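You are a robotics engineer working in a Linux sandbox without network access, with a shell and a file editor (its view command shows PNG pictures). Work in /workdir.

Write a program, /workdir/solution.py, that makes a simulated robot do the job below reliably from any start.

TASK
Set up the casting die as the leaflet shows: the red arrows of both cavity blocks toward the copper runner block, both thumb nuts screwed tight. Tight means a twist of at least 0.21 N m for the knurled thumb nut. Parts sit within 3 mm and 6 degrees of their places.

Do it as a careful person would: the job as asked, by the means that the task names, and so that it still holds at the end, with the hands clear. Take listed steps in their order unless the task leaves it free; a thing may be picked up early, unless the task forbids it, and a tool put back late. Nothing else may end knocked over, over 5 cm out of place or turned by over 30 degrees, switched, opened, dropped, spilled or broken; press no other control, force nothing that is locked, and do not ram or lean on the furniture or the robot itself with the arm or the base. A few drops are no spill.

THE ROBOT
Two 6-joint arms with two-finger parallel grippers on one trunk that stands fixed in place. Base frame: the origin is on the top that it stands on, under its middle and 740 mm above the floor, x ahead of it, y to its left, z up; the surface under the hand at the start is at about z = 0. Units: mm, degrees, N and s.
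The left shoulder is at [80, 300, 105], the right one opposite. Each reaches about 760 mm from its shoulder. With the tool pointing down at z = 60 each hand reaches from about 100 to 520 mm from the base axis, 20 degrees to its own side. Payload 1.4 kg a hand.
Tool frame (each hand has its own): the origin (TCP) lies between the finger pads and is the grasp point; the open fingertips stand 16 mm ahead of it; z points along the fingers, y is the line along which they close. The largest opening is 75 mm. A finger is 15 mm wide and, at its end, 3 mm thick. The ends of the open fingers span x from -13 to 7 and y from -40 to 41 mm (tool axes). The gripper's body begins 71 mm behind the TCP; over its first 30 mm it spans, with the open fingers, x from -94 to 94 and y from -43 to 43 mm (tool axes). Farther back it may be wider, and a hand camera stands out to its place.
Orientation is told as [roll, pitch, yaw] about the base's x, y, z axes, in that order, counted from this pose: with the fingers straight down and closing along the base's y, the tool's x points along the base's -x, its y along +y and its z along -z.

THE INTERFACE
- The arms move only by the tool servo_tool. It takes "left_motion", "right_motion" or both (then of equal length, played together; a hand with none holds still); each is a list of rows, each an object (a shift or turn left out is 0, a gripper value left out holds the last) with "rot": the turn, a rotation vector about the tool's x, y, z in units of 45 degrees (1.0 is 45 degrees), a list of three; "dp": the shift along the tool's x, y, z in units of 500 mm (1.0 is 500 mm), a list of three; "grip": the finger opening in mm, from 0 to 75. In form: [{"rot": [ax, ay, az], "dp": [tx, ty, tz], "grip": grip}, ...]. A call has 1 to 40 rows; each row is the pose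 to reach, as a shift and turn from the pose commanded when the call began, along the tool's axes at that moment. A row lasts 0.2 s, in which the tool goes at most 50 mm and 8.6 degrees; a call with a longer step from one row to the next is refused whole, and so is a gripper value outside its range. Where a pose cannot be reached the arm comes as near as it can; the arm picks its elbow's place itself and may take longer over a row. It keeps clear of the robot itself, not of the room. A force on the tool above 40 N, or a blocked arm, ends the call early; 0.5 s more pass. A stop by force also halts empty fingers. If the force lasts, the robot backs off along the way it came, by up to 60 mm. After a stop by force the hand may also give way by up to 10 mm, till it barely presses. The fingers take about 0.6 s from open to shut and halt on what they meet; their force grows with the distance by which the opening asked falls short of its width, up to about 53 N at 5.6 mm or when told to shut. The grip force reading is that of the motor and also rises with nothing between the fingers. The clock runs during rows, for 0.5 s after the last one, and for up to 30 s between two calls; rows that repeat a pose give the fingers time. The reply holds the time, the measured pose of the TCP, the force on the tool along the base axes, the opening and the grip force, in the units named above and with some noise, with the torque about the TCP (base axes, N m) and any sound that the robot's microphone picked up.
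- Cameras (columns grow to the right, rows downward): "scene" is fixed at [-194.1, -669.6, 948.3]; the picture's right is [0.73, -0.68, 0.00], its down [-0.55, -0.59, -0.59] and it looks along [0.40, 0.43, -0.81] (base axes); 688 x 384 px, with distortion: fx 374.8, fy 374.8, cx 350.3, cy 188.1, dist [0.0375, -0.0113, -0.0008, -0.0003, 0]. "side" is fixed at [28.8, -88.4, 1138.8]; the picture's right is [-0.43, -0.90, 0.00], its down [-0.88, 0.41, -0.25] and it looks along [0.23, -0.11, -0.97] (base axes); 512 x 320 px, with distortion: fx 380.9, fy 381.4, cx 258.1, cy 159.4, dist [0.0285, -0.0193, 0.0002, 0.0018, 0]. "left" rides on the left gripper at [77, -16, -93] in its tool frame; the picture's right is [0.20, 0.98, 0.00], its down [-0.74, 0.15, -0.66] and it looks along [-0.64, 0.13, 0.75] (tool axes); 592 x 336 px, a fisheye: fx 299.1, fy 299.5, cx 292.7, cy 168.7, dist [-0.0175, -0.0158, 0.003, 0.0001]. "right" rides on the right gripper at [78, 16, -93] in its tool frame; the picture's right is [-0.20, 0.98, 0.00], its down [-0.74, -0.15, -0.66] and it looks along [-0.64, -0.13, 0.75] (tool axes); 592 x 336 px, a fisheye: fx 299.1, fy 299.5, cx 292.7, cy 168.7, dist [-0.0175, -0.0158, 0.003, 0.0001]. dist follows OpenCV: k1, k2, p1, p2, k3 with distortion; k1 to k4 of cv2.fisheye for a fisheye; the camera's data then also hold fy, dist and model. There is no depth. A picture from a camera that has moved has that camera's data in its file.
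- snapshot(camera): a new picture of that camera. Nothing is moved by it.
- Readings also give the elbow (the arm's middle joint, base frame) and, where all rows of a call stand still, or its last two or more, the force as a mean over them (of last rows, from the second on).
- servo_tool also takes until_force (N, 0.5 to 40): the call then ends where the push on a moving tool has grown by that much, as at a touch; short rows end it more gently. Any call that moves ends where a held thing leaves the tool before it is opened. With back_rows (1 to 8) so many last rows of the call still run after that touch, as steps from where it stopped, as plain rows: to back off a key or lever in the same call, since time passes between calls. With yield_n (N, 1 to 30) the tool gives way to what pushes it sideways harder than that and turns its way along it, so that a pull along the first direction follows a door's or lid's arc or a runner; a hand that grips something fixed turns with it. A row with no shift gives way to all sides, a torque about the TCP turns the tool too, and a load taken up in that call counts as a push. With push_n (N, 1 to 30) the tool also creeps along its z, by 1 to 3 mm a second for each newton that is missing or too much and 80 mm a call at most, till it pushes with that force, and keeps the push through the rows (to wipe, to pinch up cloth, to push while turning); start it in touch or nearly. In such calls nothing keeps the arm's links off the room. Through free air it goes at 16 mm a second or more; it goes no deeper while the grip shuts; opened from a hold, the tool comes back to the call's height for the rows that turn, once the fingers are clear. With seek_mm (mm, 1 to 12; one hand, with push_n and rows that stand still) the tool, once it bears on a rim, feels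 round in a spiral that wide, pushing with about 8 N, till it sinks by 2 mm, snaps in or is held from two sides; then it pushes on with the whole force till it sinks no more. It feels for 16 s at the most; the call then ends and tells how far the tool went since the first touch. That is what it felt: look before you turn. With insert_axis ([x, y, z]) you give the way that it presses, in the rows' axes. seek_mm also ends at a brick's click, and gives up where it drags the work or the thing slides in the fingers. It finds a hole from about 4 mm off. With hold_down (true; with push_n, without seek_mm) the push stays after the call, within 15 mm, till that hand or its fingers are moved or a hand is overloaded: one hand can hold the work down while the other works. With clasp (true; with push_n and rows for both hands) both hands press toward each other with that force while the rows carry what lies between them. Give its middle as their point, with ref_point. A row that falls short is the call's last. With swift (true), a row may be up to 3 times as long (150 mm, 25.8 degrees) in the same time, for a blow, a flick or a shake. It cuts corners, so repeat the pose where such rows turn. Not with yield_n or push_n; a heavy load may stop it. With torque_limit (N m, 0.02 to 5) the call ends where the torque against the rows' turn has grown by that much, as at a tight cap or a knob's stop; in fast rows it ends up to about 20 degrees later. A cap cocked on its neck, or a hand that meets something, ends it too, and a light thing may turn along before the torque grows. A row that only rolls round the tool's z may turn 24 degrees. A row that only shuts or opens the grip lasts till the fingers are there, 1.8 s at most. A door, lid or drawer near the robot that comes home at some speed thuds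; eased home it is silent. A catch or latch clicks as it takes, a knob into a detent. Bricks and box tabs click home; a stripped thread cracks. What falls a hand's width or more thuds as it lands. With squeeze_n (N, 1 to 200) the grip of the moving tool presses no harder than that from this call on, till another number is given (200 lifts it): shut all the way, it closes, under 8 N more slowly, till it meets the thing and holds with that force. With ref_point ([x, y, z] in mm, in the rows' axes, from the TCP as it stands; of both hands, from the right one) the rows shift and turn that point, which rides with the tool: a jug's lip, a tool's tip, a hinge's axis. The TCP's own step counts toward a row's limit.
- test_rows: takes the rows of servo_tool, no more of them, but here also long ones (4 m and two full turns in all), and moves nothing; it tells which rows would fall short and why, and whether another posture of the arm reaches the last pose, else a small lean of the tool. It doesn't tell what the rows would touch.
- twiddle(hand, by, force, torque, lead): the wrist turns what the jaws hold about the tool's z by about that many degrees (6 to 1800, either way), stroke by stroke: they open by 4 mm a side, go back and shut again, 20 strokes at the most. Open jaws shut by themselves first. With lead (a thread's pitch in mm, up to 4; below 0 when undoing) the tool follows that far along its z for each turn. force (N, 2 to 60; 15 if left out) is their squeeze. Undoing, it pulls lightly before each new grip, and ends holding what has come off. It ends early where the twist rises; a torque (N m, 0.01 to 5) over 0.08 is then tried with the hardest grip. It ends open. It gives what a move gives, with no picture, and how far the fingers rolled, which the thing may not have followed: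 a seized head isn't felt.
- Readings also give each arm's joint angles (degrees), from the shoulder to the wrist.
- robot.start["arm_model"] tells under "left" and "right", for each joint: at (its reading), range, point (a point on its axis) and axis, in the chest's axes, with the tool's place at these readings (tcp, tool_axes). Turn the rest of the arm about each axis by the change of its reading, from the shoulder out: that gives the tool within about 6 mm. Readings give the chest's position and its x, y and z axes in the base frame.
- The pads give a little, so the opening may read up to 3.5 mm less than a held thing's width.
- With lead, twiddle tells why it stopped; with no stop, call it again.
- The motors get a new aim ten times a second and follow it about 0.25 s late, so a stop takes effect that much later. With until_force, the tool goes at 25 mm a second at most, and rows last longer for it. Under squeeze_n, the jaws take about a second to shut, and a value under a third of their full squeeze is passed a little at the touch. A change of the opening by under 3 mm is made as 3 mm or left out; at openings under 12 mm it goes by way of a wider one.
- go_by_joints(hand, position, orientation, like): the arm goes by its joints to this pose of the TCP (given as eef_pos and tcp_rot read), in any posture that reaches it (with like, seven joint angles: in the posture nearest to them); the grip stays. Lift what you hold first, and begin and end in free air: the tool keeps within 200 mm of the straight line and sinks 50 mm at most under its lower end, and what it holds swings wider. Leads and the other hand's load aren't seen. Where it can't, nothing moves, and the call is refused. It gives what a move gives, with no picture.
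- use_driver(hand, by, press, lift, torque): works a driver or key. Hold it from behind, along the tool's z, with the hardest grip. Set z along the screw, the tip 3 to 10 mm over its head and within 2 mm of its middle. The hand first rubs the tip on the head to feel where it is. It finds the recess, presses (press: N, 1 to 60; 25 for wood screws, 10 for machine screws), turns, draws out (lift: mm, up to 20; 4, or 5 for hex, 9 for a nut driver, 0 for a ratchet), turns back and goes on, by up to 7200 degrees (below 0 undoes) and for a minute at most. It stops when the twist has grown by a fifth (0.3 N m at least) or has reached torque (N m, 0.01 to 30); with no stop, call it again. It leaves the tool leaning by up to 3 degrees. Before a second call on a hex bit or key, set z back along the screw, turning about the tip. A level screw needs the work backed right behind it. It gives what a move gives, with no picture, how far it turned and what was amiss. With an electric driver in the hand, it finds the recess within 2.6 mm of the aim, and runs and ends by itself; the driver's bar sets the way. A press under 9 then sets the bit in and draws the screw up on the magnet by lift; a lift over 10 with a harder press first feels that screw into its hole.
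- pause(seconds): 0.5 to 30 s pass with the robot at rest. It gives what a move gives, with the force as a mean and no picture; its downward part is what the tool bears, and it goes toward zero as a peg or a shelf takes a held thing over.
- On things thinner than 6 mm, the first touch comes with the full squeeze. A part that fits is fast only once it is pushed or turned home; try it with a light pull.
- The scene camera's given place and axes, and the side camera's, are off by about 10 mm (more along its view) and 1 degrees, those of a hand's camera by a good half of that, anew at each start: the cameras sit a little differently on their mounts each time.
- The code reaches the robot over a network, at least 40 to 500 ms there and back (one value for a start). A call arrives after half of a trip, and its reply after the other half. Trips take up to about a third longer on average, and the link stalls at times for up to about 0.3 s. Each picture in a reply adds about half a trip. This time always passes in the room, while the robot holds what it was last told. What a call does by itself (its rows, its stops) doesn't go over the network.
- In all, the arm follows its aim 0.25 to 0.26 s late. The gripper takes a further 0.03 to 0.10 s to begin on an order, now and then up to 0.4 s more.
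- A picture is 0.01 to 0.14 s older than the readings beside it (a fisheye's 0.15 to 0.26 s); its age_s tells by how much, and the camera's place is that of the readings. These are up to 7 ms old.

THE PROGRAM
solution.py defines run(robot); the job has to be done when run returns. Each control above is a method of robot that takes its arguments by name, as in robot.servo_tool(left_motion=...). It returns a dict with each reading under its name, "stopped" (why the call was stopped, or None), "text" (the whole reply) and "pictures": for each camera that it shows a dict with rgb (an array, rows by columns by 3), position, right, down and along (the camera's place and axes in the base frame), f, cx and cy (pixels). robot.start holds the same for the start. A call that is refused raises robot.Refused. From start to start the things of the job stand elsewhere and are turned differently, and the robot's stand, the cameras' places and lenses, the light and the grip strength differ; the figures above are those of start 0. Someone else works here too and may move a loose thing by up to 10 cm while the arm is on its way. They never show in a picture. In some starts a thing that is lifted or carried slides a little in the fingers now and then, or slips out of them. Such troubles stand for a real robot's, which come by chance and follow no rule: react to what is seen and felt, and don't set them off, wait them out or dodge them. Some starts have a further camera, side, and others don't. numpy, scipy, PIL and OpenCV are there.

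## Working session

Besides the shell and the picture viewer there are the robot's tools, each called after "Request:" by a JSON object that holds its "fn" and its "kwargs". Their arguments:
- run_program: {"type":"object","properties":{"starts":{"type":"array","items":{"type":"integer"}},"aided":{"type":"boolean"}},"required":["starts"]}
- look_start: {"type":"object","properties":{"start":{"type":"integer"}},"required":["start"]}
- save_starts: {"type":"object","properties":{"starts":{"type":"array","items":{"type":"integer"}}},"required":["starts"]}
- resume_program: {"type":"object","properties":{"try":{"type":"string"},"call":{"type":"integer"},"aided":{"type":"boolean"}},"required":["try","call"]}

Start 0 reads:
time_s: 0.0
left_eef_pos: [398.6, 293.7, 113.7]
left_tcp_rot: [-0.8, 0.5, 0.3]
left_contact_force: [-0.5, -0.1, -0.4]
left_ft_torque: [-0.02, 0.01, 0.0]
left_finger_gap: 75.1
left_finger_force: 0.0
left_joint angles: [0.5, 25.3, 0.0, 76.2, 79.1, 89.2, 0.8]
left_elbow: [193.0, 299.1, 344.0]
right_eef_pos: [397.7, -294.6, 122.2]
right_tcp_rot: [0.7, 1.2, -0.4]
right_contact_force: [0.3, -0.1, -0.4]
right_ft_torque: [0.01, -0.02, 0.04]
right_finger_gap: 75.1
right_finger_force: 0.1
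right_joint angles: [0.4, 25.8, 0.0, 73.6, 81.7, 89.3, 0.9]
right_elbow: [195.1, -299.1, 343.0]
chest position: [0.0, -0.2, 104.9]
chest axes: [[1.0, 0.0, 0.0], [0.0, 1.0, 0.0], [0.0, 0.0, 1.0]]
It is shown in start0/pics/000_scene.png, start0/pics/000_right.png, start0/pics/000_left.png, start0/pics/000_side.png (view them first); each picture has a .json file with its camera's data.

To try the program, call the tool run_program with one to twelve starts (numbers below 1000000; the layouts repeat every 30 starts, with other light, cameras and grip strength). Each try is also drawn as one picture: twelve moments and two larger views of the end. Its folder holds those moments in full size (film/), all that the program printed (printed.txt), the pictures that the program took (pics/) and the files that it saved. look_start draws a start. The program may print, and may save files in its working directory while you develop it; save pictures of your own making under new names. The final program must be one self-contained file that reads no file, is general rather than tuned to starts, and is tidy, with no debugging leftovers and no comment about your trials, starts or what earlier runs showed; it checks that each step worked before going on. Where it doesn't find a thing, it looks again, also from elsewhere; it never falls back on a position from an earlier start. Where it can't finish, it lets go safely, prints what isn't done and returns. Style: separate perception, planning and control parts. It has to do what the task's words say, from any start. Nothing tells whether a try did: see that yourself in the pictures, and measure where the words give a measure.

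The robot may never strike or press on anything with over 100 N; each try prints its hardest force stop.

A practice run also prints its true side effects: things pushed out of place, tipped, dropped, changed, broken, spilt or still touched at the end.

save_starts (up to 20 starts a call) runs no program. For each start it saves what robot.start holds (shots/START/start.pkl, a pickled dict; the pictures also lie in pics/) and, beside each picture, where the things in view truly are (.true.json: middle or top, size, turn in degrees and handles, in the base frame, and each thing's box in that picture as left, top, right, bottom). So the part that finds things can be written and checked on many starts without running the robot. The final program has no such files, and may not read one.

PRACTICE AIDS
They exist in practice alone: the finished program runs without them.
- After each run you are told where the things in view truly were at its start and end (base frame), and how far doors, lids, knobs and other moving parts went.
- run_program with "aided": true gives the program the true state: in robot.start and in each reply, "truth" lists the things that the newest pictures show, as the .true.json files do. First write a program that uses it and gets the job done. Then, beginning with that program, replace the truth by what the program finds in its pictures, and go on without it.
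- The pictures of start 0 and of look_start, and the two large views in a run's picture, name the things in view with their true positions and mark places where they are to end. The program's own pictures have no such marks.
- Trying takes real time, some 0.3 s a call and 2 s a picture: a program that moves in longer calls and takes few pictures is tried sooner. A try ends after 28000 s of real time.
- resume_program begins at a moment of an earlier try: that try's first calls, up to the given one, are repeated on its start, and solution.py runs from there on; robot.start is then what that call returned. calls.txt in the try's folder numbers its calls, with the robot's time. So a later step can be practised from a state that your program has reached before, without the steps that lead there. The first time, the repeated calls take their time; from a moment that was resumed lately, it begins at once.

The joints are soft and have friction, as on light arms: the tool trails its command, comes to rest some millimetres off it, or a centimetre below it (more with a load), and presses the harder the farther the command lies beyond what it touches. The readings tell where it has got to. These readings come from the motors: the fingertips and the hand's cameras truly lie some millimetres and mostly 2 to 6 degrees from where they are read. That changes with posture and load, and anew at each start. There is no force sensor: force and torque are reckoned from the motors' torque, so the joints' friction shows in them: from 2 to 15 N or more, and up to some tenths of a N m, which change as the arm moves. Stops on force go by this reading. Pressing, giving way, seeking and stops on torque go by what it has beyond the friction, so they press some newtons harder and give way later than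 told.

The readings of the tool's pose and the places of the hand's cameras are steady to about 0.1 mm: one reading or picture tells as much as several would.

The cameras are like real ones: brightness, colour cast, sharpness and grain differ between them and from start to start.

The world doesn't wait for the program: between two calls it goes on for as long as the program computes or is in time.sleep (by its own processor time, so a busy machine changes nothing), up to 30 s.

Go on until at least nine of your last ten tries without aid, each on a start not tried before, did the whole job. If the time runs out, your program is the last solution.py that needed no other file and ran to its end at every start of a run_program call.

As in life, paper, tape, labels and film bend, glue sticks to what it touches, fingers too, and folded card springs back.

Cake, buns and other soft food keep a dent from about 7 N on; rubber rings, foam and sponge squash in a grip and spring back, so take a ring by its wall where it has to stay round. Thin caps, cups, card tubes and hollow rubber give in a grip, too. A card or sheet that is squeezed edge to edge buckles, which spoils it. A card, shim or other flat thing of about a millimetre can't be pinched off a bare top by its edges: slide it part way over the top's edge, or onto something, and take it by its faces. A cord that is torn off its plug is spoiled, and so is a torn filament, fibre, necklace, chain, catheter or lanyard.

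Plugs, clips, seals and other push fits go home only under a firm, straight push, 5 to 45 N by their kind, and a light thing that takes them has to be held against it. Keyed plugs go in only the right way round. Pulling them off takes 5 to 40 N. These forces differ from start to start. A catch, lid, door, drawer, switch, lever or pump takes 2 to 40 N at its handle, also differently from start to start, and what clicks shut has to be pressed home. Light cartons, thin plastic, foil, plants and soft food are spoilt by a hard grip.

```bash
cd /workdir; ls -laR . | head -50; cat start0/pics/*.json; nproc; free -g; python3 -c "import cv2, scipy, numpy; print(cv2.__version__, scipy.__version__, numpy.__version__)"; python3 --version; pip list 2>/dev/null
```

```text
.:
total 16
drwxr-xr-x  4 agent agent 4096 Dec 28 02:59 .
drwxr-xr-x 22 root  root  4096 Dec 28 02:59 ..
drwxr-xr-x  2 agent agent 4096 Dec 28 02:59 pics
drwxr-xr-x  3 agent agent 4096 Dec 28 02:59 start0

./pics:
total 8
drwxr-xr-x 2 agent agent 4096 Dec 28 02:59 .
drwxr-xr-x 4 agent agent 4096 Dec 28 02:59 ..

./start0:
total 12
drwxr-xr-x 3 agent agent 4096 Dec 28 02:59 .
drwxr-xr-x 4 agent agent 4096 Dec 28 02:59 ..
drwxr-xr-x 2 agent agent 4096 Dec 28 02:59 pics

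./start0/pics:
total 1204
drwxr-xr-x 2 agent agent   4096 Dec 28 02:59 .
drwxr-xr-x 3 agent agent   4096 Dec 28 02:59 ..
-rw-r--r-- 1 agent agent    270 Jan  1  1970 000_left.json
-rw-r--r-- 1 agent agent 256731 Jan  1  1970 000_left.png
-rw-r--r-- 1 agent agent    273 Jan  1  1970 000_right.json
-rw-r--r-- 1 agent agent 263880 Jan  1  1970 000_right.png
-rw-r--r-- 1 agent agent    276 Jan  1  1970 000_scene.json
-rw-r--r-- 1 agent agent 414424 Jan  1  1970 000_scene.png
-rw-r--r-- 1 agent agent    272 Jan  1  1970 000_side.json
-rw-r--r-- 1 agent agent 263436 Jan  1  1970 000_side.png
{"position": [321.7, 279.6, 208.9], "right": [-0.2092, 0.9778, -0.0111], "down": [0.7437, 0.1665, 0.6475], "along": [0.635, 0.1271, -0.762], "f": 299.1, "cx": 292.7, "cy": 168.7, "fy": 299.5, "dist": [-0.0175, -0.0158, 0.003, 0.0001], "model": "fisheye", "age_s": 0.234}{"position": [321.8, -278.8, 217.0], "right": [0.2094, 0.9778, 0.0078], "down": [0.7506, -0.1659, 0.6396], "along": [0.6267, -0.1281, -0.7686], "f": 299.1, "cx": 292.7, "cy": 168.7, "fy": 299.5, "dist": [-0.0175, -0.0158, 0.003, 0.0001], "model": "fisheye", "age_s": 0.197}{"position": [-194.1, -669.6, 948.3], "right": [0.7336, -0.6796, 0.0], "down": [-0.5501, -0.5939, -0.5871], "along": [0.399, 0.4307, -0.8095], "f": 374.8, "cx": 350.3, "cy": 188.1, "fy": 374.8, "dist": [0.0375, -0.0113, -0.0008, -0.0003, 0], "model": "radial", "age_s": 0.051}{"position": [28.8, -88.4, 1138.8], "right": [-0.4267, -0.9044, 0.0], "down": [-0.8755, 0.4131, -0.2508], "along": [0.2268, -0.107, -0.968], "f": 380.9, "cx": 258.1, "cy": 159.4, "fy": 381.4, "dist": [0.0285, -0.0193, 0.0002, 0.0018, 0], "model": "radial", "age_s": 0.029}2
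               total        used        free      shared  buff/cache   available
Mem:               3           0           3           0           0           3
Swap:              0           0           0
4.12.0 1.16.1 2.3.5
Python 3.13.15
```

View /workdir/start0/pics/000_scene.png

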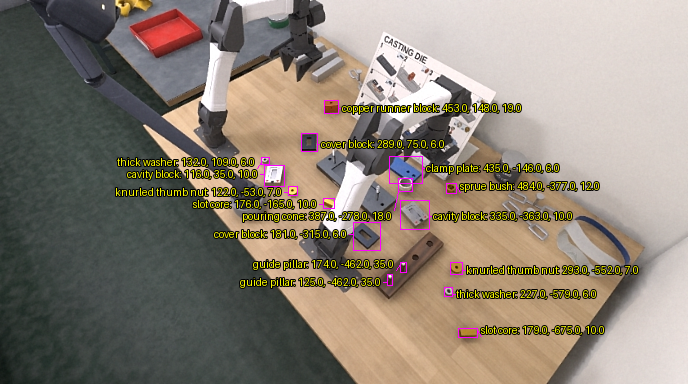

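View /workdir/start0/pics/000_right.png

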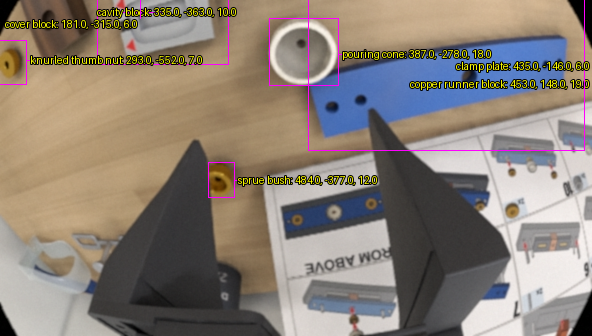

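View /workdir/start0/pics/000_left.png

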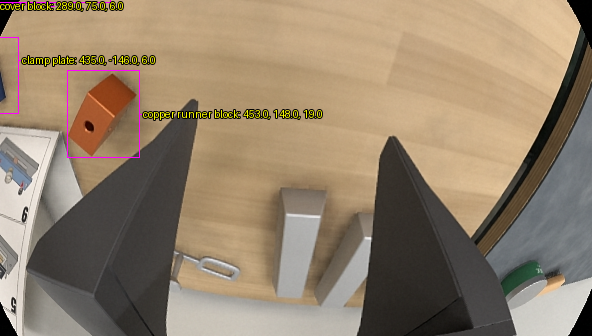

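View /workdir/start0/pics/000_side.png

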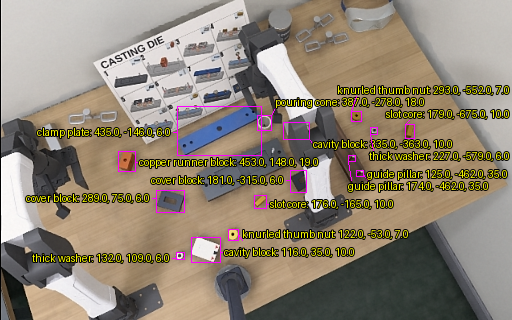

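Request:
{"fn": "save_starts", "kwargs": {"starts": [0,1,2,3,4,5,6,7,8,9,10,11,12,13,14,15,16,17,18,19]}}

```text
shots/0: start.pkl, pics/000_scene.true.json, pics/000_right.true.json, pics/000_left.true.json, pics/000_side.true.json
shots/1: start.pkl, pics/000_scene.true.json, pics/000_right.true.json, pics/000_left.true.json, pics/000_side.true.json
shots/2: start.pkl, pics/000_scene.true.json, pics/000_right.true.json, pics/000_left.true.json, pics/000_side.true.json
shots/3: start.pkl, pics/000_scene.true.json, pics/000_right.true.json, pics/000_left.true.json, pics/000_side.true.json
shots/4: start.pkl, pics/000_scene.true.json, pics/000_right.true.json, pics/000_left.true.json, pics/000_side.true.json
shots/5: start.pkl, pics/000_scene.true.json, pics/000_right.true.json, pics/000_left.true.json, pics/000_side.true.json
shots/6: start.pkl, pics/000_scene.true.json, pics/000_right.true.json, pics/000_left.true.json, pics/000_side.true.json
shots/7: start.pkl, pics/000_scene.true.json, pics/000_right.true.json, pics/000_left.true.json, pics/000_side.true.json
shots/8: start.pkl, pics/000_scene.true.json, pics/000_right.true.json, pics/000_left.true.json, pics/000_side.true.json
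shots/9: start.pkl, pics/000_scene.true.json, pics/000_right.true.json, pics/000_left.true.json, pics/000_side.true.json
shots/10: start.pkl, pics/000_scene.true.json, pics/000_right.true.json, pics/000_left.true.json, pics/000_side.true.json
shots/11: start.pkl, pics/000_scene.true.json, pics/000_right.true.json, pics/000_left.true.json, pics/000_side.true.json
shots/12: start.pkl, pics/000_scene.true.json, pics/000_right.true.json, pics/000_left.true.json, pics/000_side.true.json
shots/13: start.pkl, pics/000_scene.true.json, pics/000_right.true.json, pics/000_left.true.json, pics/000_side.true.json
shots/14: start.pkl, pics/000_scene.true.json, pics/000_right.true.json, pics/000_left.true.json, pics/000_side.true.json
shots/15: start.pkl, pics/000_scene.true.json, pics/000_right.true.json, pics/000_left.true.json, pics/000_side.true.json
shots/16: start.pkl, pics/000_scene.true.json, pics/000_right.true.json, pics/000_left.true.json, pics/000_side.true.json
shots/17: start.pkl, pics/000_scene.true.json, pics/000_right.true.json, pics/000_left.true.json, pics/000_side.true.json
shots/18: start.pkl, pics/000_scene.true.json, pics/000_right.true.json, pics/000_left.true.json, pics/000_side.true.json
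shots/19: start.pkl, pics/000_scene.true.json, pics/000_right.true.json, pics/000_left.true.json, pics/000_side.true.json
```

Request:
{"fn": "look_start", "kwargs": {"start": 1}}

```text
time_s: 0.0
left_eef_pos: [397.0, 294.0, 114.5]
left_tcp_rot: [-0.7, 0.8, 0.3]
left_contact_force: [-0.1, 0.6, -0.3]
left_ft_torque: [-0.01, 0.02, -0.01]
left_finger_gap: 74.9
left_finger_force: 0.1
left_joint angles: [0.6, 25.2, 0.0, 76.2, 79.3, 89.2, 0.8]
left_elbow: [193.0, 299.1, 344.0]
right_eef_pos: [397.6, -295.3, 122.2]
right_tcp_rot: [0.7, 1.2, 0.8]
right_contact_force: [0.2, 0.7, -0.4]
right_ft_torque: [0.03, -0.03, 0.01]
right_finger_gap: 74.9
right_finger_force: 0.0
right_joint angles: [0.5, 25.9, 0.0, 73.6, 81.8, 89.3, -0.3]
right_elbow: [195.0, -299.0, 342.7]
chest position: [0.1, 0.1, 105.0]
chest axes: [[1.0, 0.0, 0.0], [0.0, 1.0, 0.0], [0.0, 0.0, 1.0]]
pictures: runs/002_start1/pics/000_scene.png, runs/002_start1/pics/000_right.png, runs/002_start1/pics/000_left.png, runs/002_start1/pics/000_side.png
```

```bash
cd /workdir; ls -R shots/0 runs; for f in shots/0/pics/*true.json; do echo $f; cat $f; echo; done; python3 -c "
import pickle
s=pickle.load(open('shots/0/start.pkl','rb'))
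for k,v in s.items():
    if k=='pictures':
        for c,p in v.items(): print(c,{a:(b.shape if hasattr(b,'shape') and b.size>20 else b) for a,b in p.items()})
    else: print(k,v)
"
```

```text
runs:
002_start1

runs/002_start1:
pics

runs/002_start1/pics:
000_left.json
000_left.png
000_right.json
000_right.png
000_scene.json
000_scene.png
000_side.json
000_side.png

shots/0:
pics
start.pkl

shots/0/pics:
000_left.json
000_left.png
000_left.true.json
000_right.json
000_right.png
000_right.true.json
000_scene.json
000_scene.png
000_scene.true.json
000_side.json
000_side.png
000_side.true.json
shots/0/pics/000_left.true.json
{"time_s": 0.0, "things": [{"name": "copper runner block", "centre": [453.0, 148.0, 19.0], "size": [28.0, 50.0, 38.0], "yaw": -128.0, "tilt": 0, "foot_top_z": [0.0, 38.0], "box": [67, 70, 139, 157]}, {"name": "cavity block", "centre": [116.0, 35.0, 10.0], "size": [70.0, 50.0, 20.0], "yaw": -134.0, "tilt": 0, "foot_top_z": [0.0, 20.0]}, {"name": "slot core", "centre": [176.0, -165.0, 10.0], "size": [37.0, 15.0, 19.0], "yaw": 108.0, "tilt": 0, "foot_top_z": [0.0, 19.0]}, {"name": "cover block", "centre": [289.0, 75.0, 6.0], "size": [69.0, 50.0, 12.0], "yaw": -130.0, "tilt": 0, "foot_top_z": [0.0, 12.0], "box": [-1, -119, 110, 2]}, {"name": "thick washer", "centre": [132.0, 109.0, 6.0], "size": [18.0, 18.0, 12.0], "yaw": -5.0, "tilt": 0, "foot_top_z": [0.0, 12.0]}, {"name": "cavity block", "centre": [335.0, -363.0, 10.0], "size": [70.0, 50.0, 20.0], "yaw": -98.0, "tilt": 0, "foot_top_z": [0.0, 20.0]}, {"name": "slot core", "centre": [179.0, -675.0, 10.0], "size": [37.0, 15.0, 19.0], "yaw": 140.0, "tilt": 0, "foot_top_z": [0.0, 19.0]}, {"name": "cover block", "centre": [181.0, -315.0, 6.0], "size": [69.0, 50.0, 12.0], "yaw": -87.0, "tilt": 0, "foot_top_z":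 [0.0, 12.0]}, {"name": "thick washer", "centre": [227.0, -579.0, 6.0], "size": [18.0, 18.0, 12.0], "yaw": 31.0, "tilt": 0, "foot_top_z": [0.0, 12.0]}, {"name": "guide pillar", "centre": [125.0, -462.0, 35.0], "size": [10.0, 10.0, 62.0], "yaw": -89.0, "tilt": 0, "foot_top_z": [4.0, 66.0]}, {"name": "guide pillar", "centre": [174.0, -462.0, 35.0], "size": [10.0, 10.0, 62.0], "yaw": -89.0, "tilt": 0, "foot_top_z": [4.0, 66.0]}, {"name": "clamp plate", "centre": [435.0, -146.0, 6.0], "size": [264.0, 52.0, 12.0], "yaw": -87.0, "tilt": 0, "foot_top_z": [0.0, 12.0], "box": [-29, 37, 18, 113]}, {"name": "sprue bush", "centre": [484.0, -377.0, 12.0], "size": [28.0, 28.0, 24.0], "yaw": -4.0, "tilt": 0, "foot_top_z": [0.0, 24.0]}, {"name": "pouring cone", "centre": [387.0, -278.0, 18.0], "size": [42.0, 42.0, 36.0], "yaw": 3.0, "tilt": 0, "foot_top_z": [0.0, 36.0]}, {"name": "knurled thumb nut", "centre": [122.0, -53.0, 7.0], "size": [29.0, 29.0, 14.0], "yaw": 122.0, "tilt": 0, "foot_top_z": [0.0, 14.0]}, {"name": "knurled thumb nut", "centre": [293.0, -552.0, 7.0], "size": [29.0, 29.0, 14.0], "yaw": -122.0, "tilt": 0, "foot_top_z": [0.0, 14.0]}]}
shots/0/pics/000_right.true.json
{"time_s": 0.0, "things": [{"name": "copper runner block", "centre": [453.0, 148.0, 19.0], "size": [28.0, 50.0, 38.0], "yaw": -128.0, "tilt": 0, "foot_top_z": [0.0, 38.0], "box": [607, 79, 611, 92]}, {"name": "cavity block", "centre": [116.0, 35.0, 10.0], "size": [70.0, 50.0, 20.0], "yaw": -134.0, "tilt": 0, "foot_top_z": [0.0, 20.0]}, {"name": "slot core", "centre": [176.0, -165.0, 10.0], "size": [37.0, 15.0, 19.0], "yaw": 108.0, "tilt": 0, "foot_top_z": [0.0, 19.0]}, {"name": "cover block", "centre": [289.0, 75.0, 6.0], "size": [69.0, 50.0, 12.0], "yaw": -130.0, "tilt": 0, "foot_top_z": [0.0, 12.0]}, {"name":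 "thick washer", "centre": [132.0, 109.0, 6.0], "size": [18.0, 18.0, 12.0], "yaw": -5.0, "tilt": 0, "foot_top_z": [0.0, 12.0]}, {"name": "cavity block", "centre": [335.0, -363.0, 10.0], "size": [70.0, 50.0, 20.0], "yaw": -98.0, "tilt": 0, "foot_top_z": [0.0, 20.0], "box": [97, -34, 228, 64]}, {"name": "slot core", "centre": [179.0, -675.0, 10.0], "size": [37.0, 15.0, 19.0], "yaw": 140.0, "tilt": 0, "foot_top_z": [0.0, 19.0]}, {"name": "cover block", "centre": [181.0, -315.0, 6.0], "size": [69.0, 50.0, 12.0], "yaw": -87.0, "tilt": 0, "foot_top_z": [0.0, 12.0], "box": [144, -134, 151, -131]}, {"name": "thick washer", "centre": [227.0, -579.0, 6.0], "size": [18.0, 18.0, 12.0], "yaw": 31.0, "tilt": 0, "foot_top_z": [0.0, 12.0]}, {"name": "guide pillar", "centre": [125.0, -462.0, 35.0], "size": [10.0, 10.0, 62.0], "yaw": -89.0, "tilt": 0, "foot_top_z": [4.0, 66.0]}, {"name": "guide pillar", "centre": [174.0, -462.0, 35.0], "size": [10.0, 10.0, 62.0], "yaw": -89.0, "tilt": 0, "foot_top_z": [4.0, 66.0]}, {"name": "clamp plate", "centre": [435.0, -146.0, 6.0], "size": [264.0, 52.0, 12.0], "yaw": -87.0, "tilt": 0, "foot_top_z": [0.0, 12.0], "box": [308, -22, 584, 150]}, {"name": "sprue bush", "centre": [484.0, -377.0, 12.0], "size": [28.0, 28.0, 24.0], "yaw": -4.0, "tilt": 0, "foot_top_z": [0.0, 24.0], "box": [208, 162, 234, 197]}, {"name": "pouring cone", "centre": [387.0, -278.0, 18.0], "size": [42.0, 42.0, 36.0], "yaw": 3.0, "tilt": 0, "foot_top_z": [0.0, 36.0], "box": [269, 18, 338, 85]}, {"name": "knurled thumb nut", "centre": [122.0, -53.0, 7.0], "size": [29.0, 29.0, 14.0], "yaw": 122.0, "tilt": 0, "foot_top_z": [0.0, 14.0]}, {"name": "knurled thumb nut", "centre": [293.0, -552.0, 7.0], "size": [29.0, 29.0, 14.0], "yaw": -122.0, "tilt": 0, "foot_top_z": [0.0, 14.0], "box":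 [-6, 40, 26, 84]}]}
shots/0/pics/000_scene.true.json
{"time_s": 0.0, "things": [{"name": "copper runner block", "centre": [453.0, 148.0, 19.0], "size": [28.0, 50.0, 38.0], "yaw": -128.0, "tilt": 0, "foot_top_z": [0.0, 38.0], "box": [324, 100, 338, 113]}, {"name": "cavity block", "centre": [116.0, 35.0, 10.0], "size": [70.0, 50.0, 20.0], "yaw": -134.0, "tilt": 0, "foot_top_z": [0.0, 20.0], "box": [264, 165, 284, 186]}, {"name": "slot core", "centre": [176.0, -165.0, 10.0], "size": [37.0, 15.0, 19.0], "yaw": 108.0, "tilt": 0, "foot_top_z": [0.0, 19.0], "box": [323, 198, 334, 208]}, {"name": "cover block", "centre": [289.0, 75.0, 6.0], "size": [69.0, 50.0, 12.0], "yaw": -130.0, "tilt": 0, "foot_top_z": [0.0, 12.0], "box": [301, 133, 317, 151]}, {"name": "thick washer", "centre": [132.0, 109.0, 6.0], "size": [18.0, 18.0, 12.0], "yaw": -5.0, "tilt": 0, "foot_top_z": [0.0, 12.0], "box": [261, 157, 269, 164]}, {"name": "cavity block", "centre": [335.0, -363.0, 10.0], "size": [70.0, 50.0, 20.0], "yaw": -98.0, "tilt": 0, "foot_top_z": [0.0, 20.0], "box": [400, 200, 429, 229]}, {"name": "slot core", "centre": [179.0, -675.0, 10.0], "size": [37.0, 15.0, 19.0], "yaw": 140.0, "tilt": 0, "foot_top_z": [0.0, 19.0], "box": [458, 328, 477, 337]}, {"name": "cover block", "centre": [181.0, -315.0, 6.0], "size": [69.0, 50.0, 12.0], "yaw": -87.0, "tilt": 0, "foot_top_z": [0.0, 12.0], "box": [353, 222, 380, 250]}, {"name": "thick washer", "centre": [227.0, -579.0, 6.0], "size": [18.0, 18.0, 12.0], "yaw": 31.0, "tilt": 0, "foot_top_z": [0.0, 12.0], "box": [444, 287, 452, 296]}, {"name": "guide pillar", "centre": [125.0, -462.0, 35.0], "size": [10.0, 10.0, 62.0], "yaw": -89.0, "tilt": 0, "foot_top_z": [4.0, 66.0], "box": [387, 274, 392, 285]}, {"name": "guide pillar", "centre": [174.0, -462.0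, 35.0], "size": [10.0, 10.0, 62.0], "yaw": -89.0, "tilt": 0, "foot_top_z": [4.0, 66.0], "box": [400, 262, 406, 272]}, {"name": "clamp plate", "centre": [435.0, -146.0, 6.0], "size": [264.0, 52.0, 12.0], "yaw": -87.0, "tilt": 0, "foot_top_z": [0.0, 12.0], "box": [389, 156, 422, 183]}, {"name": "sprue bush", "centre": [484.0, -377.0, 12.0], "size": [28.0, 28.0, 24.0], "yaw": -4.0, "tilt": 0, "foot_top_z": [0.0, 24.0], "box": [446, 183, 456, 193]}, {"name": "pouring cone", "centre": [387.0, -278.0, 18.0], "size": [42.0, 42.0, 36.0], "yaw": 3.0, "tilt": 0, "foot_top_z": [0.0, 36.0], "box": [398, 178, 412, 191]}, {"name": "knurled thumb nut", "centre": [122.0, -53.0, 7.0], "size": [29.0, 29.0, 14.0], "yaw": 122.0, "tilt": 0, "foot_top_z": [0.0, 14.0], "box": [288, 186, 297, 195]}, {"name": "knurled thumb nut", "centre": [293.0, -552.0, 7.0], "size": [29.0, 29.0, 14.0], "yaw": -122.0, "tilt": 0, "foot_top_z": [0.0, 14.0], "box": [450, 262, 462, 274]}]}
shots/0/pics/000_side.true.json
{"time_s": 0.0, "things": [{"name": "copper runner block", "centre": [453.0, 148.0, 19.0], "size": [28.0, 50.0, 38.0], "yaw": -128.0, "tilt": 0, "foot_top_z": [0.0, 38.0], "box": [118, 151, 135, 171]}, {"name": "cavity block", "centre": [116.0, 35.0, 10.0], "size": [70.0, 50.0, 20.0], "yaw": -134.0, "tilt": 0, "foot_top_z": [0.0, 20.0], "box": [191, 237, 220, 262]}, {"name": "slot core", "centre": [176.0, -165.0, 10.0], "size": [37.0, 15.0, 19.0], "yaw": 108.0, "tilt": 0, "foot_top_z": [0.0, 19.0], "box": [254, 195, 266, 208]}, {"name": "cover block", "centre": [289.0, 75.0, 6.0], "size": [69.0, 50.0, 12.0], "yaw": -130.0, "tilt": 0, "foot_top_z": [0.0, 12.0], "box": [156, 190, 184, 212]}, {"name": "thick washer", "centre": [132.0, 109.0, 6.0], "size": [18.0, 18.0, 12.0], "yaw": -5.0, "tilt": 0,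 "foot_top_z": [0.0, 12.0], "box": [176, 252, 184, 259]}, {"name": "cavity block", "centre": [335.0, -363.0, 10.0], "size": [70.0, 50.0, 20.0], "yaw": -98.0, "tilt": 0, "foot_top_z": [0.0, 20.0], "box": [283, 122, 309, 139]}, {"name": "slot core", "centre": [179.0, -675.0, 10.0], "size": [37.0, 15.0, 19.0], "yaw": 140.0, "tilt": 0, "foot_top_z": [0.0, 19.0], "box": [405, 124, 414, 138]}, {"name": "cover block", "centre": [181.0, -315.0, 6.0], "size": [69.0, 50.0, 12.0], "yaw": -87.0, "tilt": 0, "foot_top_z": [0.0, 12.0], "box": [290, 170, 306, 192]}, {"name": "thick washer", "centre": [227.0, -579.0, 6.0], "size": [18.0, 18.0, 12.0], "yaw": 31.0, "tilt": 0, "foot_top_z": [0.0, 12.0], "box": [370, 127, 377, 134]}, {"name": "guide pillar", "centre": [125.0, -462.0, 35.0], "size": [10.0, 10.0, 62.0], "yaw": -89.0, "tilt": 0, "foot_top_z": [4.0, 66.0], "box": [356, 170, 363, 176]}, {"name": "guide pillar", "centre": [174.0, -462.0, 35.0], "size": [10.0, 10.0, 62.0], "yaw": -89.0, "tilt": 0, "foot_top_z": [4.0, 66.0], "box": [348, 155, 355, 161]}, {"name": "clamp plate", "centre": [435.0, -146.0, 6.0], "size": [264.0, 52.0, 12.0], "yaw": -87.0, "tilt": 0, "foot_top_z": [0.0, 12.0], "box": [177, 106, 261, 155]}, {"name": "sprue bush", "centre": [484.0, -377.0, 12.0], "size": [28.0, 28.0, 24.0], "yaw": -4.0, "tilt": 0, "foot_top_z": [0.0, 24.0]}, {"name": "pouring cone", "centre": [387.0, -278.0, 18.0], "size": [42.0, 42.0, 36.0], "yaw": 3.0, "tilt": 0, "foot_top_z": [0.0, 36.0], "box": [257, 115, 271, 130]}, {"name": "knurled thumb nut", "centre": [122.0, -53.0, 7.0], "size": [29.0, 29.0, 14.0], "yaw": 122.0, "tilt": 0, "foot_top_z": [0.0, 14.0], "box": [228, 229, 238, 240]}, {"name": "knurled thumb nut", "centre": [293.0, -552.0, 7.0], "size": [29.0, 29.0, 14.0], "yaw": -122.0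, "tilt": 0, "foot_top_z": [0.0, 14.0], "box": [351, 111, 361, 121]}]}
stopped None
text time_s: 0.0
left_eef_pos: [398.6, 293.7, 113.7]
left_tcp_rot: [-0.8, 0.5, 0.3]
left_contact_force: [-0.5, -0.1, -0.4]
left_ft_torque: [-0.02, 0.01, 0.0]
left_finger_gap: 75.1
left_finger_force: 0.0
left_joint angles: [0.5, 25.3, 0.0, 76.2, 79.1, 89.2, 0.8]
left_elbow: [193.0, 299.1, 344.0]
right_eef_pos: [397.7, -294.6, 122.2]
right_tcp_rot: [0.7, 1.2, -0.4]
right_contact_force: [0.3, -0.1, -0.4]
right_ft_torque: [0.01, -0.02, 0.04]
right_finger_gap: 75.1
right_finger_force: 0.1
right_joint angles: [0.4, 25.8, 0.0, 73.6, 81.7, 89.3, 0.9]
right_elbow: [195.1, -299.1, 343.0]
chest position: [0.0, -0.2, 104.9]
chest axes: [[1.0, 0.0, 0.0], [0.0, 1.0, 0.0], [0.0, 0.0, 1.0]]
time_s 0.0
left_eef_pos [398.6, 293.7, 113.7]
left_tcp_rot [-0.8, 0.5, 0.3]
left_contact_force [-0.5, -0.1, -0.4]
left_ft_torque [-0.02, 0.01, 0.0]
left_finger_gap 75.1
left_finger_force 0.0
left_joint angles [0.5, 25.3, 0.0, 76.2, 79.1, 89.2, 0.8]
left_elbow [193.0, 299.1, 344.0]
right_eef_pos [397.7, -294.6, 122.2]
right_tcp_rot [0.7, 1.2, -0.4]
right_contact_force [0.3, -0.1, -0.4]
right_ft_torque [0.01, -0.02, 0.04]
right_finger_gap 75.1
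right_finger_force 0.1
right_joint angles [0.4, 25.8, 0.0, 73.6, 81.7, 89.3, 0.9]
right_elbow [195.1, -299.1, 343.0]
chest position [0.0, -0.2, 104.9]
chest axes [[1.0, 0.0, 0.0], [0.0, 1.0, 0.0], [0.0, 0.0, 1.0]]
scene {'position': array([-194.1, -669.6,  948.3]), 'right': array([ 0.7336, -0.6796,  0.    ]), 'down': array([-0.5501, -0.5939, -0.5871]), 'along': array([ 0.399 ,  0.4307, -0.8095]), 'f': 374.8, 'cx': 350.3, 'cy': 188.1, 'fy': 374.8, 'dist': array([ 0.0375, -0.0113, -0.0008, -0.0003,  0.    ]), 'model': 'radial', 'age_s': 0.051, 'rgb': (384, 688, 3)}
right {'position': array([ 321.8, -278.8,  217. ]), 'right': array([0.2094, 0.9778, 0.0078]), 'down': array([ 0.7506, -0.1659,  0.6396]), 'along': array([ 0.6267, -0.1281, -0.7686]), 'f': 299.1, 'cx': 292.7, 'cy': 168.7, 'fy': 299.5, 'dist': array([-0.0175, -0.0158,  0.003 ,  0.0001]), 'model': 'fisheye', 'age_s': 0.197, 'rgb': (336, 592, 3)}
left {'position': array([321.7, 279.6, 208.9]), 'right': array([-0.2092,  0.9778, -0.0111]), 'down': array([0.7437, 0.1665, 0.6475]), 'along': array([ 0.635 ,  0.1271, -0.762 ]), 'f': 299.1, 'cx': 292.7, 'cy': 168.7, 'fy': 299.5, 'dist': array([-0.0175, -0.0158,  0.003 ,  0.0001]), 'model': 'fisheye', 'age_s': 0.234, 'rgb': (336, 592, 3)}
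side {'position': array([  28.8,  -88.4, 1138.8]), 'right': array([-0.4267, -0.9044,  0.    ]), 'down': array([-0.8755,  0.4131, -0.2508]), 'along': array([ 0.2268, -0.107 , -0.968 ]), 'f': 380.9, 'cx': 258.1, 'cy': 159.4, 'fy': 381.4, 'dist': array([ 0.0285, -0.0193,  0.0002,  0.0018,  0.    ]), 'model': 'radial', 'age_s': 0.029, 'rgb': (320, 512, 3)}
arm_model {'left': {'at': [0.52, 25.3, 0.0, 76.17, 79.07, 89.21, 0.81], 'range': [[-148.0, 173.0], [-88.0, 118.0], [0.0, 0.0], [2.0, 175.0], [-88.0, 88.0], [2.0, 178.0], [-118.0, 118.0]], 'point': [[60.0, 300.0, -40.9], [80.0, 299.8, 0.0], [80.0, 299.8, 0.0], [192.8, 298.8, 238.7], [444.8, 296.5, 248.8], [483.6, 296.2, 174.4], [443.8, 296.1, 139.5]], 'axis': [[0.0, 0.0, -1.0], [0.009, 1.0, 0.0], [0.0, 0.0, 0.0], [0.009, 1.0, 0.0], [0.009, 1.0, 0.0], [0.9999, -0.009, -0.0094], [0.0095, 0.0137, 0.9999]], 'slides': [False, False, False, False, False, False, False], 'tcp': [398.6, 294.0, 9.0], 'tool_axes': [[-0.9999, -0.0052, 0.0096], [-0.0053, 0.9999, -0.0136], [-0.0095, -0.0137, -0.9999]]}, 'right': {'at': [0.44, 25.85, 0.0, 73.64, 81.66, 89.31, 0.87], 'range': [[-148.0, 173.0], [-88.0, 118.0], [0.0, 0.0], [2.0, 175.0], [-88.0, 88.0], [2.0, 178.0], [-118.0, 118.0]], 'point': [[60.0, -300.0, -40.9], [80.0, -299.8, 0.0], [80.0, -299.8, 0.0], [195.1, -298.9, 237.6], [446.6, -297.0, 256.4], [484.6, -296.7, 181.6], [444.4, -296.6, 147.1]], 'axis': [[0.0, 0.0, 1.0], [-0.0078, 1.0, 0.0], [0.0, 0.0, 0.0], [-0.0078, 1.0, 0.0], [-0.0078, 1.0, 0.0], [-0.9998, -0.0078, 0.0202], [-0.0203, 0.0118, -0.9997]], 'slides': [False, False, False, False, False, False, False], 'tcp': [397.8, -294.7, 17.1], 'tool_axes': [[-0.9998, 0.0075, 0.0203], [0.0077, 0.9999, 0.0117], [-0.0203, 0.0118, -0.9997]]}}
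```

View /workdir/runs/002_start1/pics/000_scene.png

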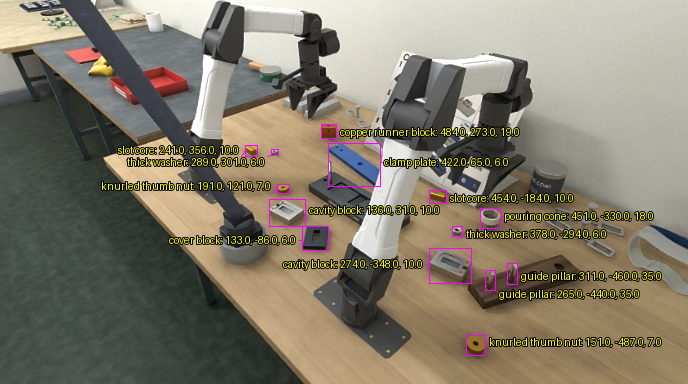

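View /workdir/runs/002_start1/pics/000_side.png

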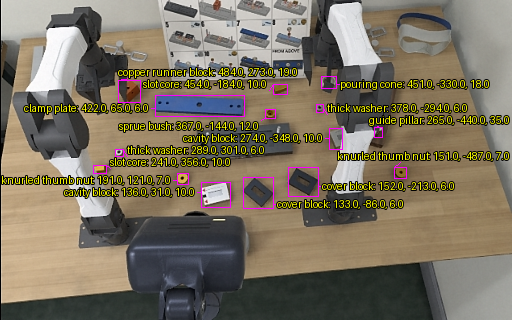

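```bash
cd /workdir; mkdir -p v; cat > tools_montage.py <<'E'
import cv2,numpy as np,sys
def montage(files,out,cols=2,scale=1.0):
    ims=[cv2.imread(f) if isinstance(f,str) else f for f in files]
    ims=[cv2.resize(i,None,fx=scale,fy=scale,interpolation=cv2.INTER_CUBIC) for i in ims if i is not None]
    h=max(i.shape[0] for i in ims);w=max(i.shape[1] for i in ims)
    rows=(len(ims)+cols-1)//cols
    M=np.zeros((rows*h,cols*w,3),np.uint8)
    for k,i in enumerate(ims):
        M[k//cols*h:k//cols*h+i.shape[0],k%cols*w:k%cols*w+i.shape[1]]=i
    cv2.imwrite(out,M)
if __name__=='__main__':
    montage(sys.argv[4:],sys.argv[1],int(sys.argv[2]),float(sys.argv[3]))
E
python3 tools_montage.py v/a.png 3 1 shots/{0,1,2,3,4,5,6,7,8,9,10,11}/pics/000_scene.png
python3 tools_montage.py v/b.png 3 1.2 shots/{0,1,2,3,4,5,6,7,8,9,10,11}/pics/000_side.png
ls shots/*/pics/000_side.png | wc -l
```

```text
20
```

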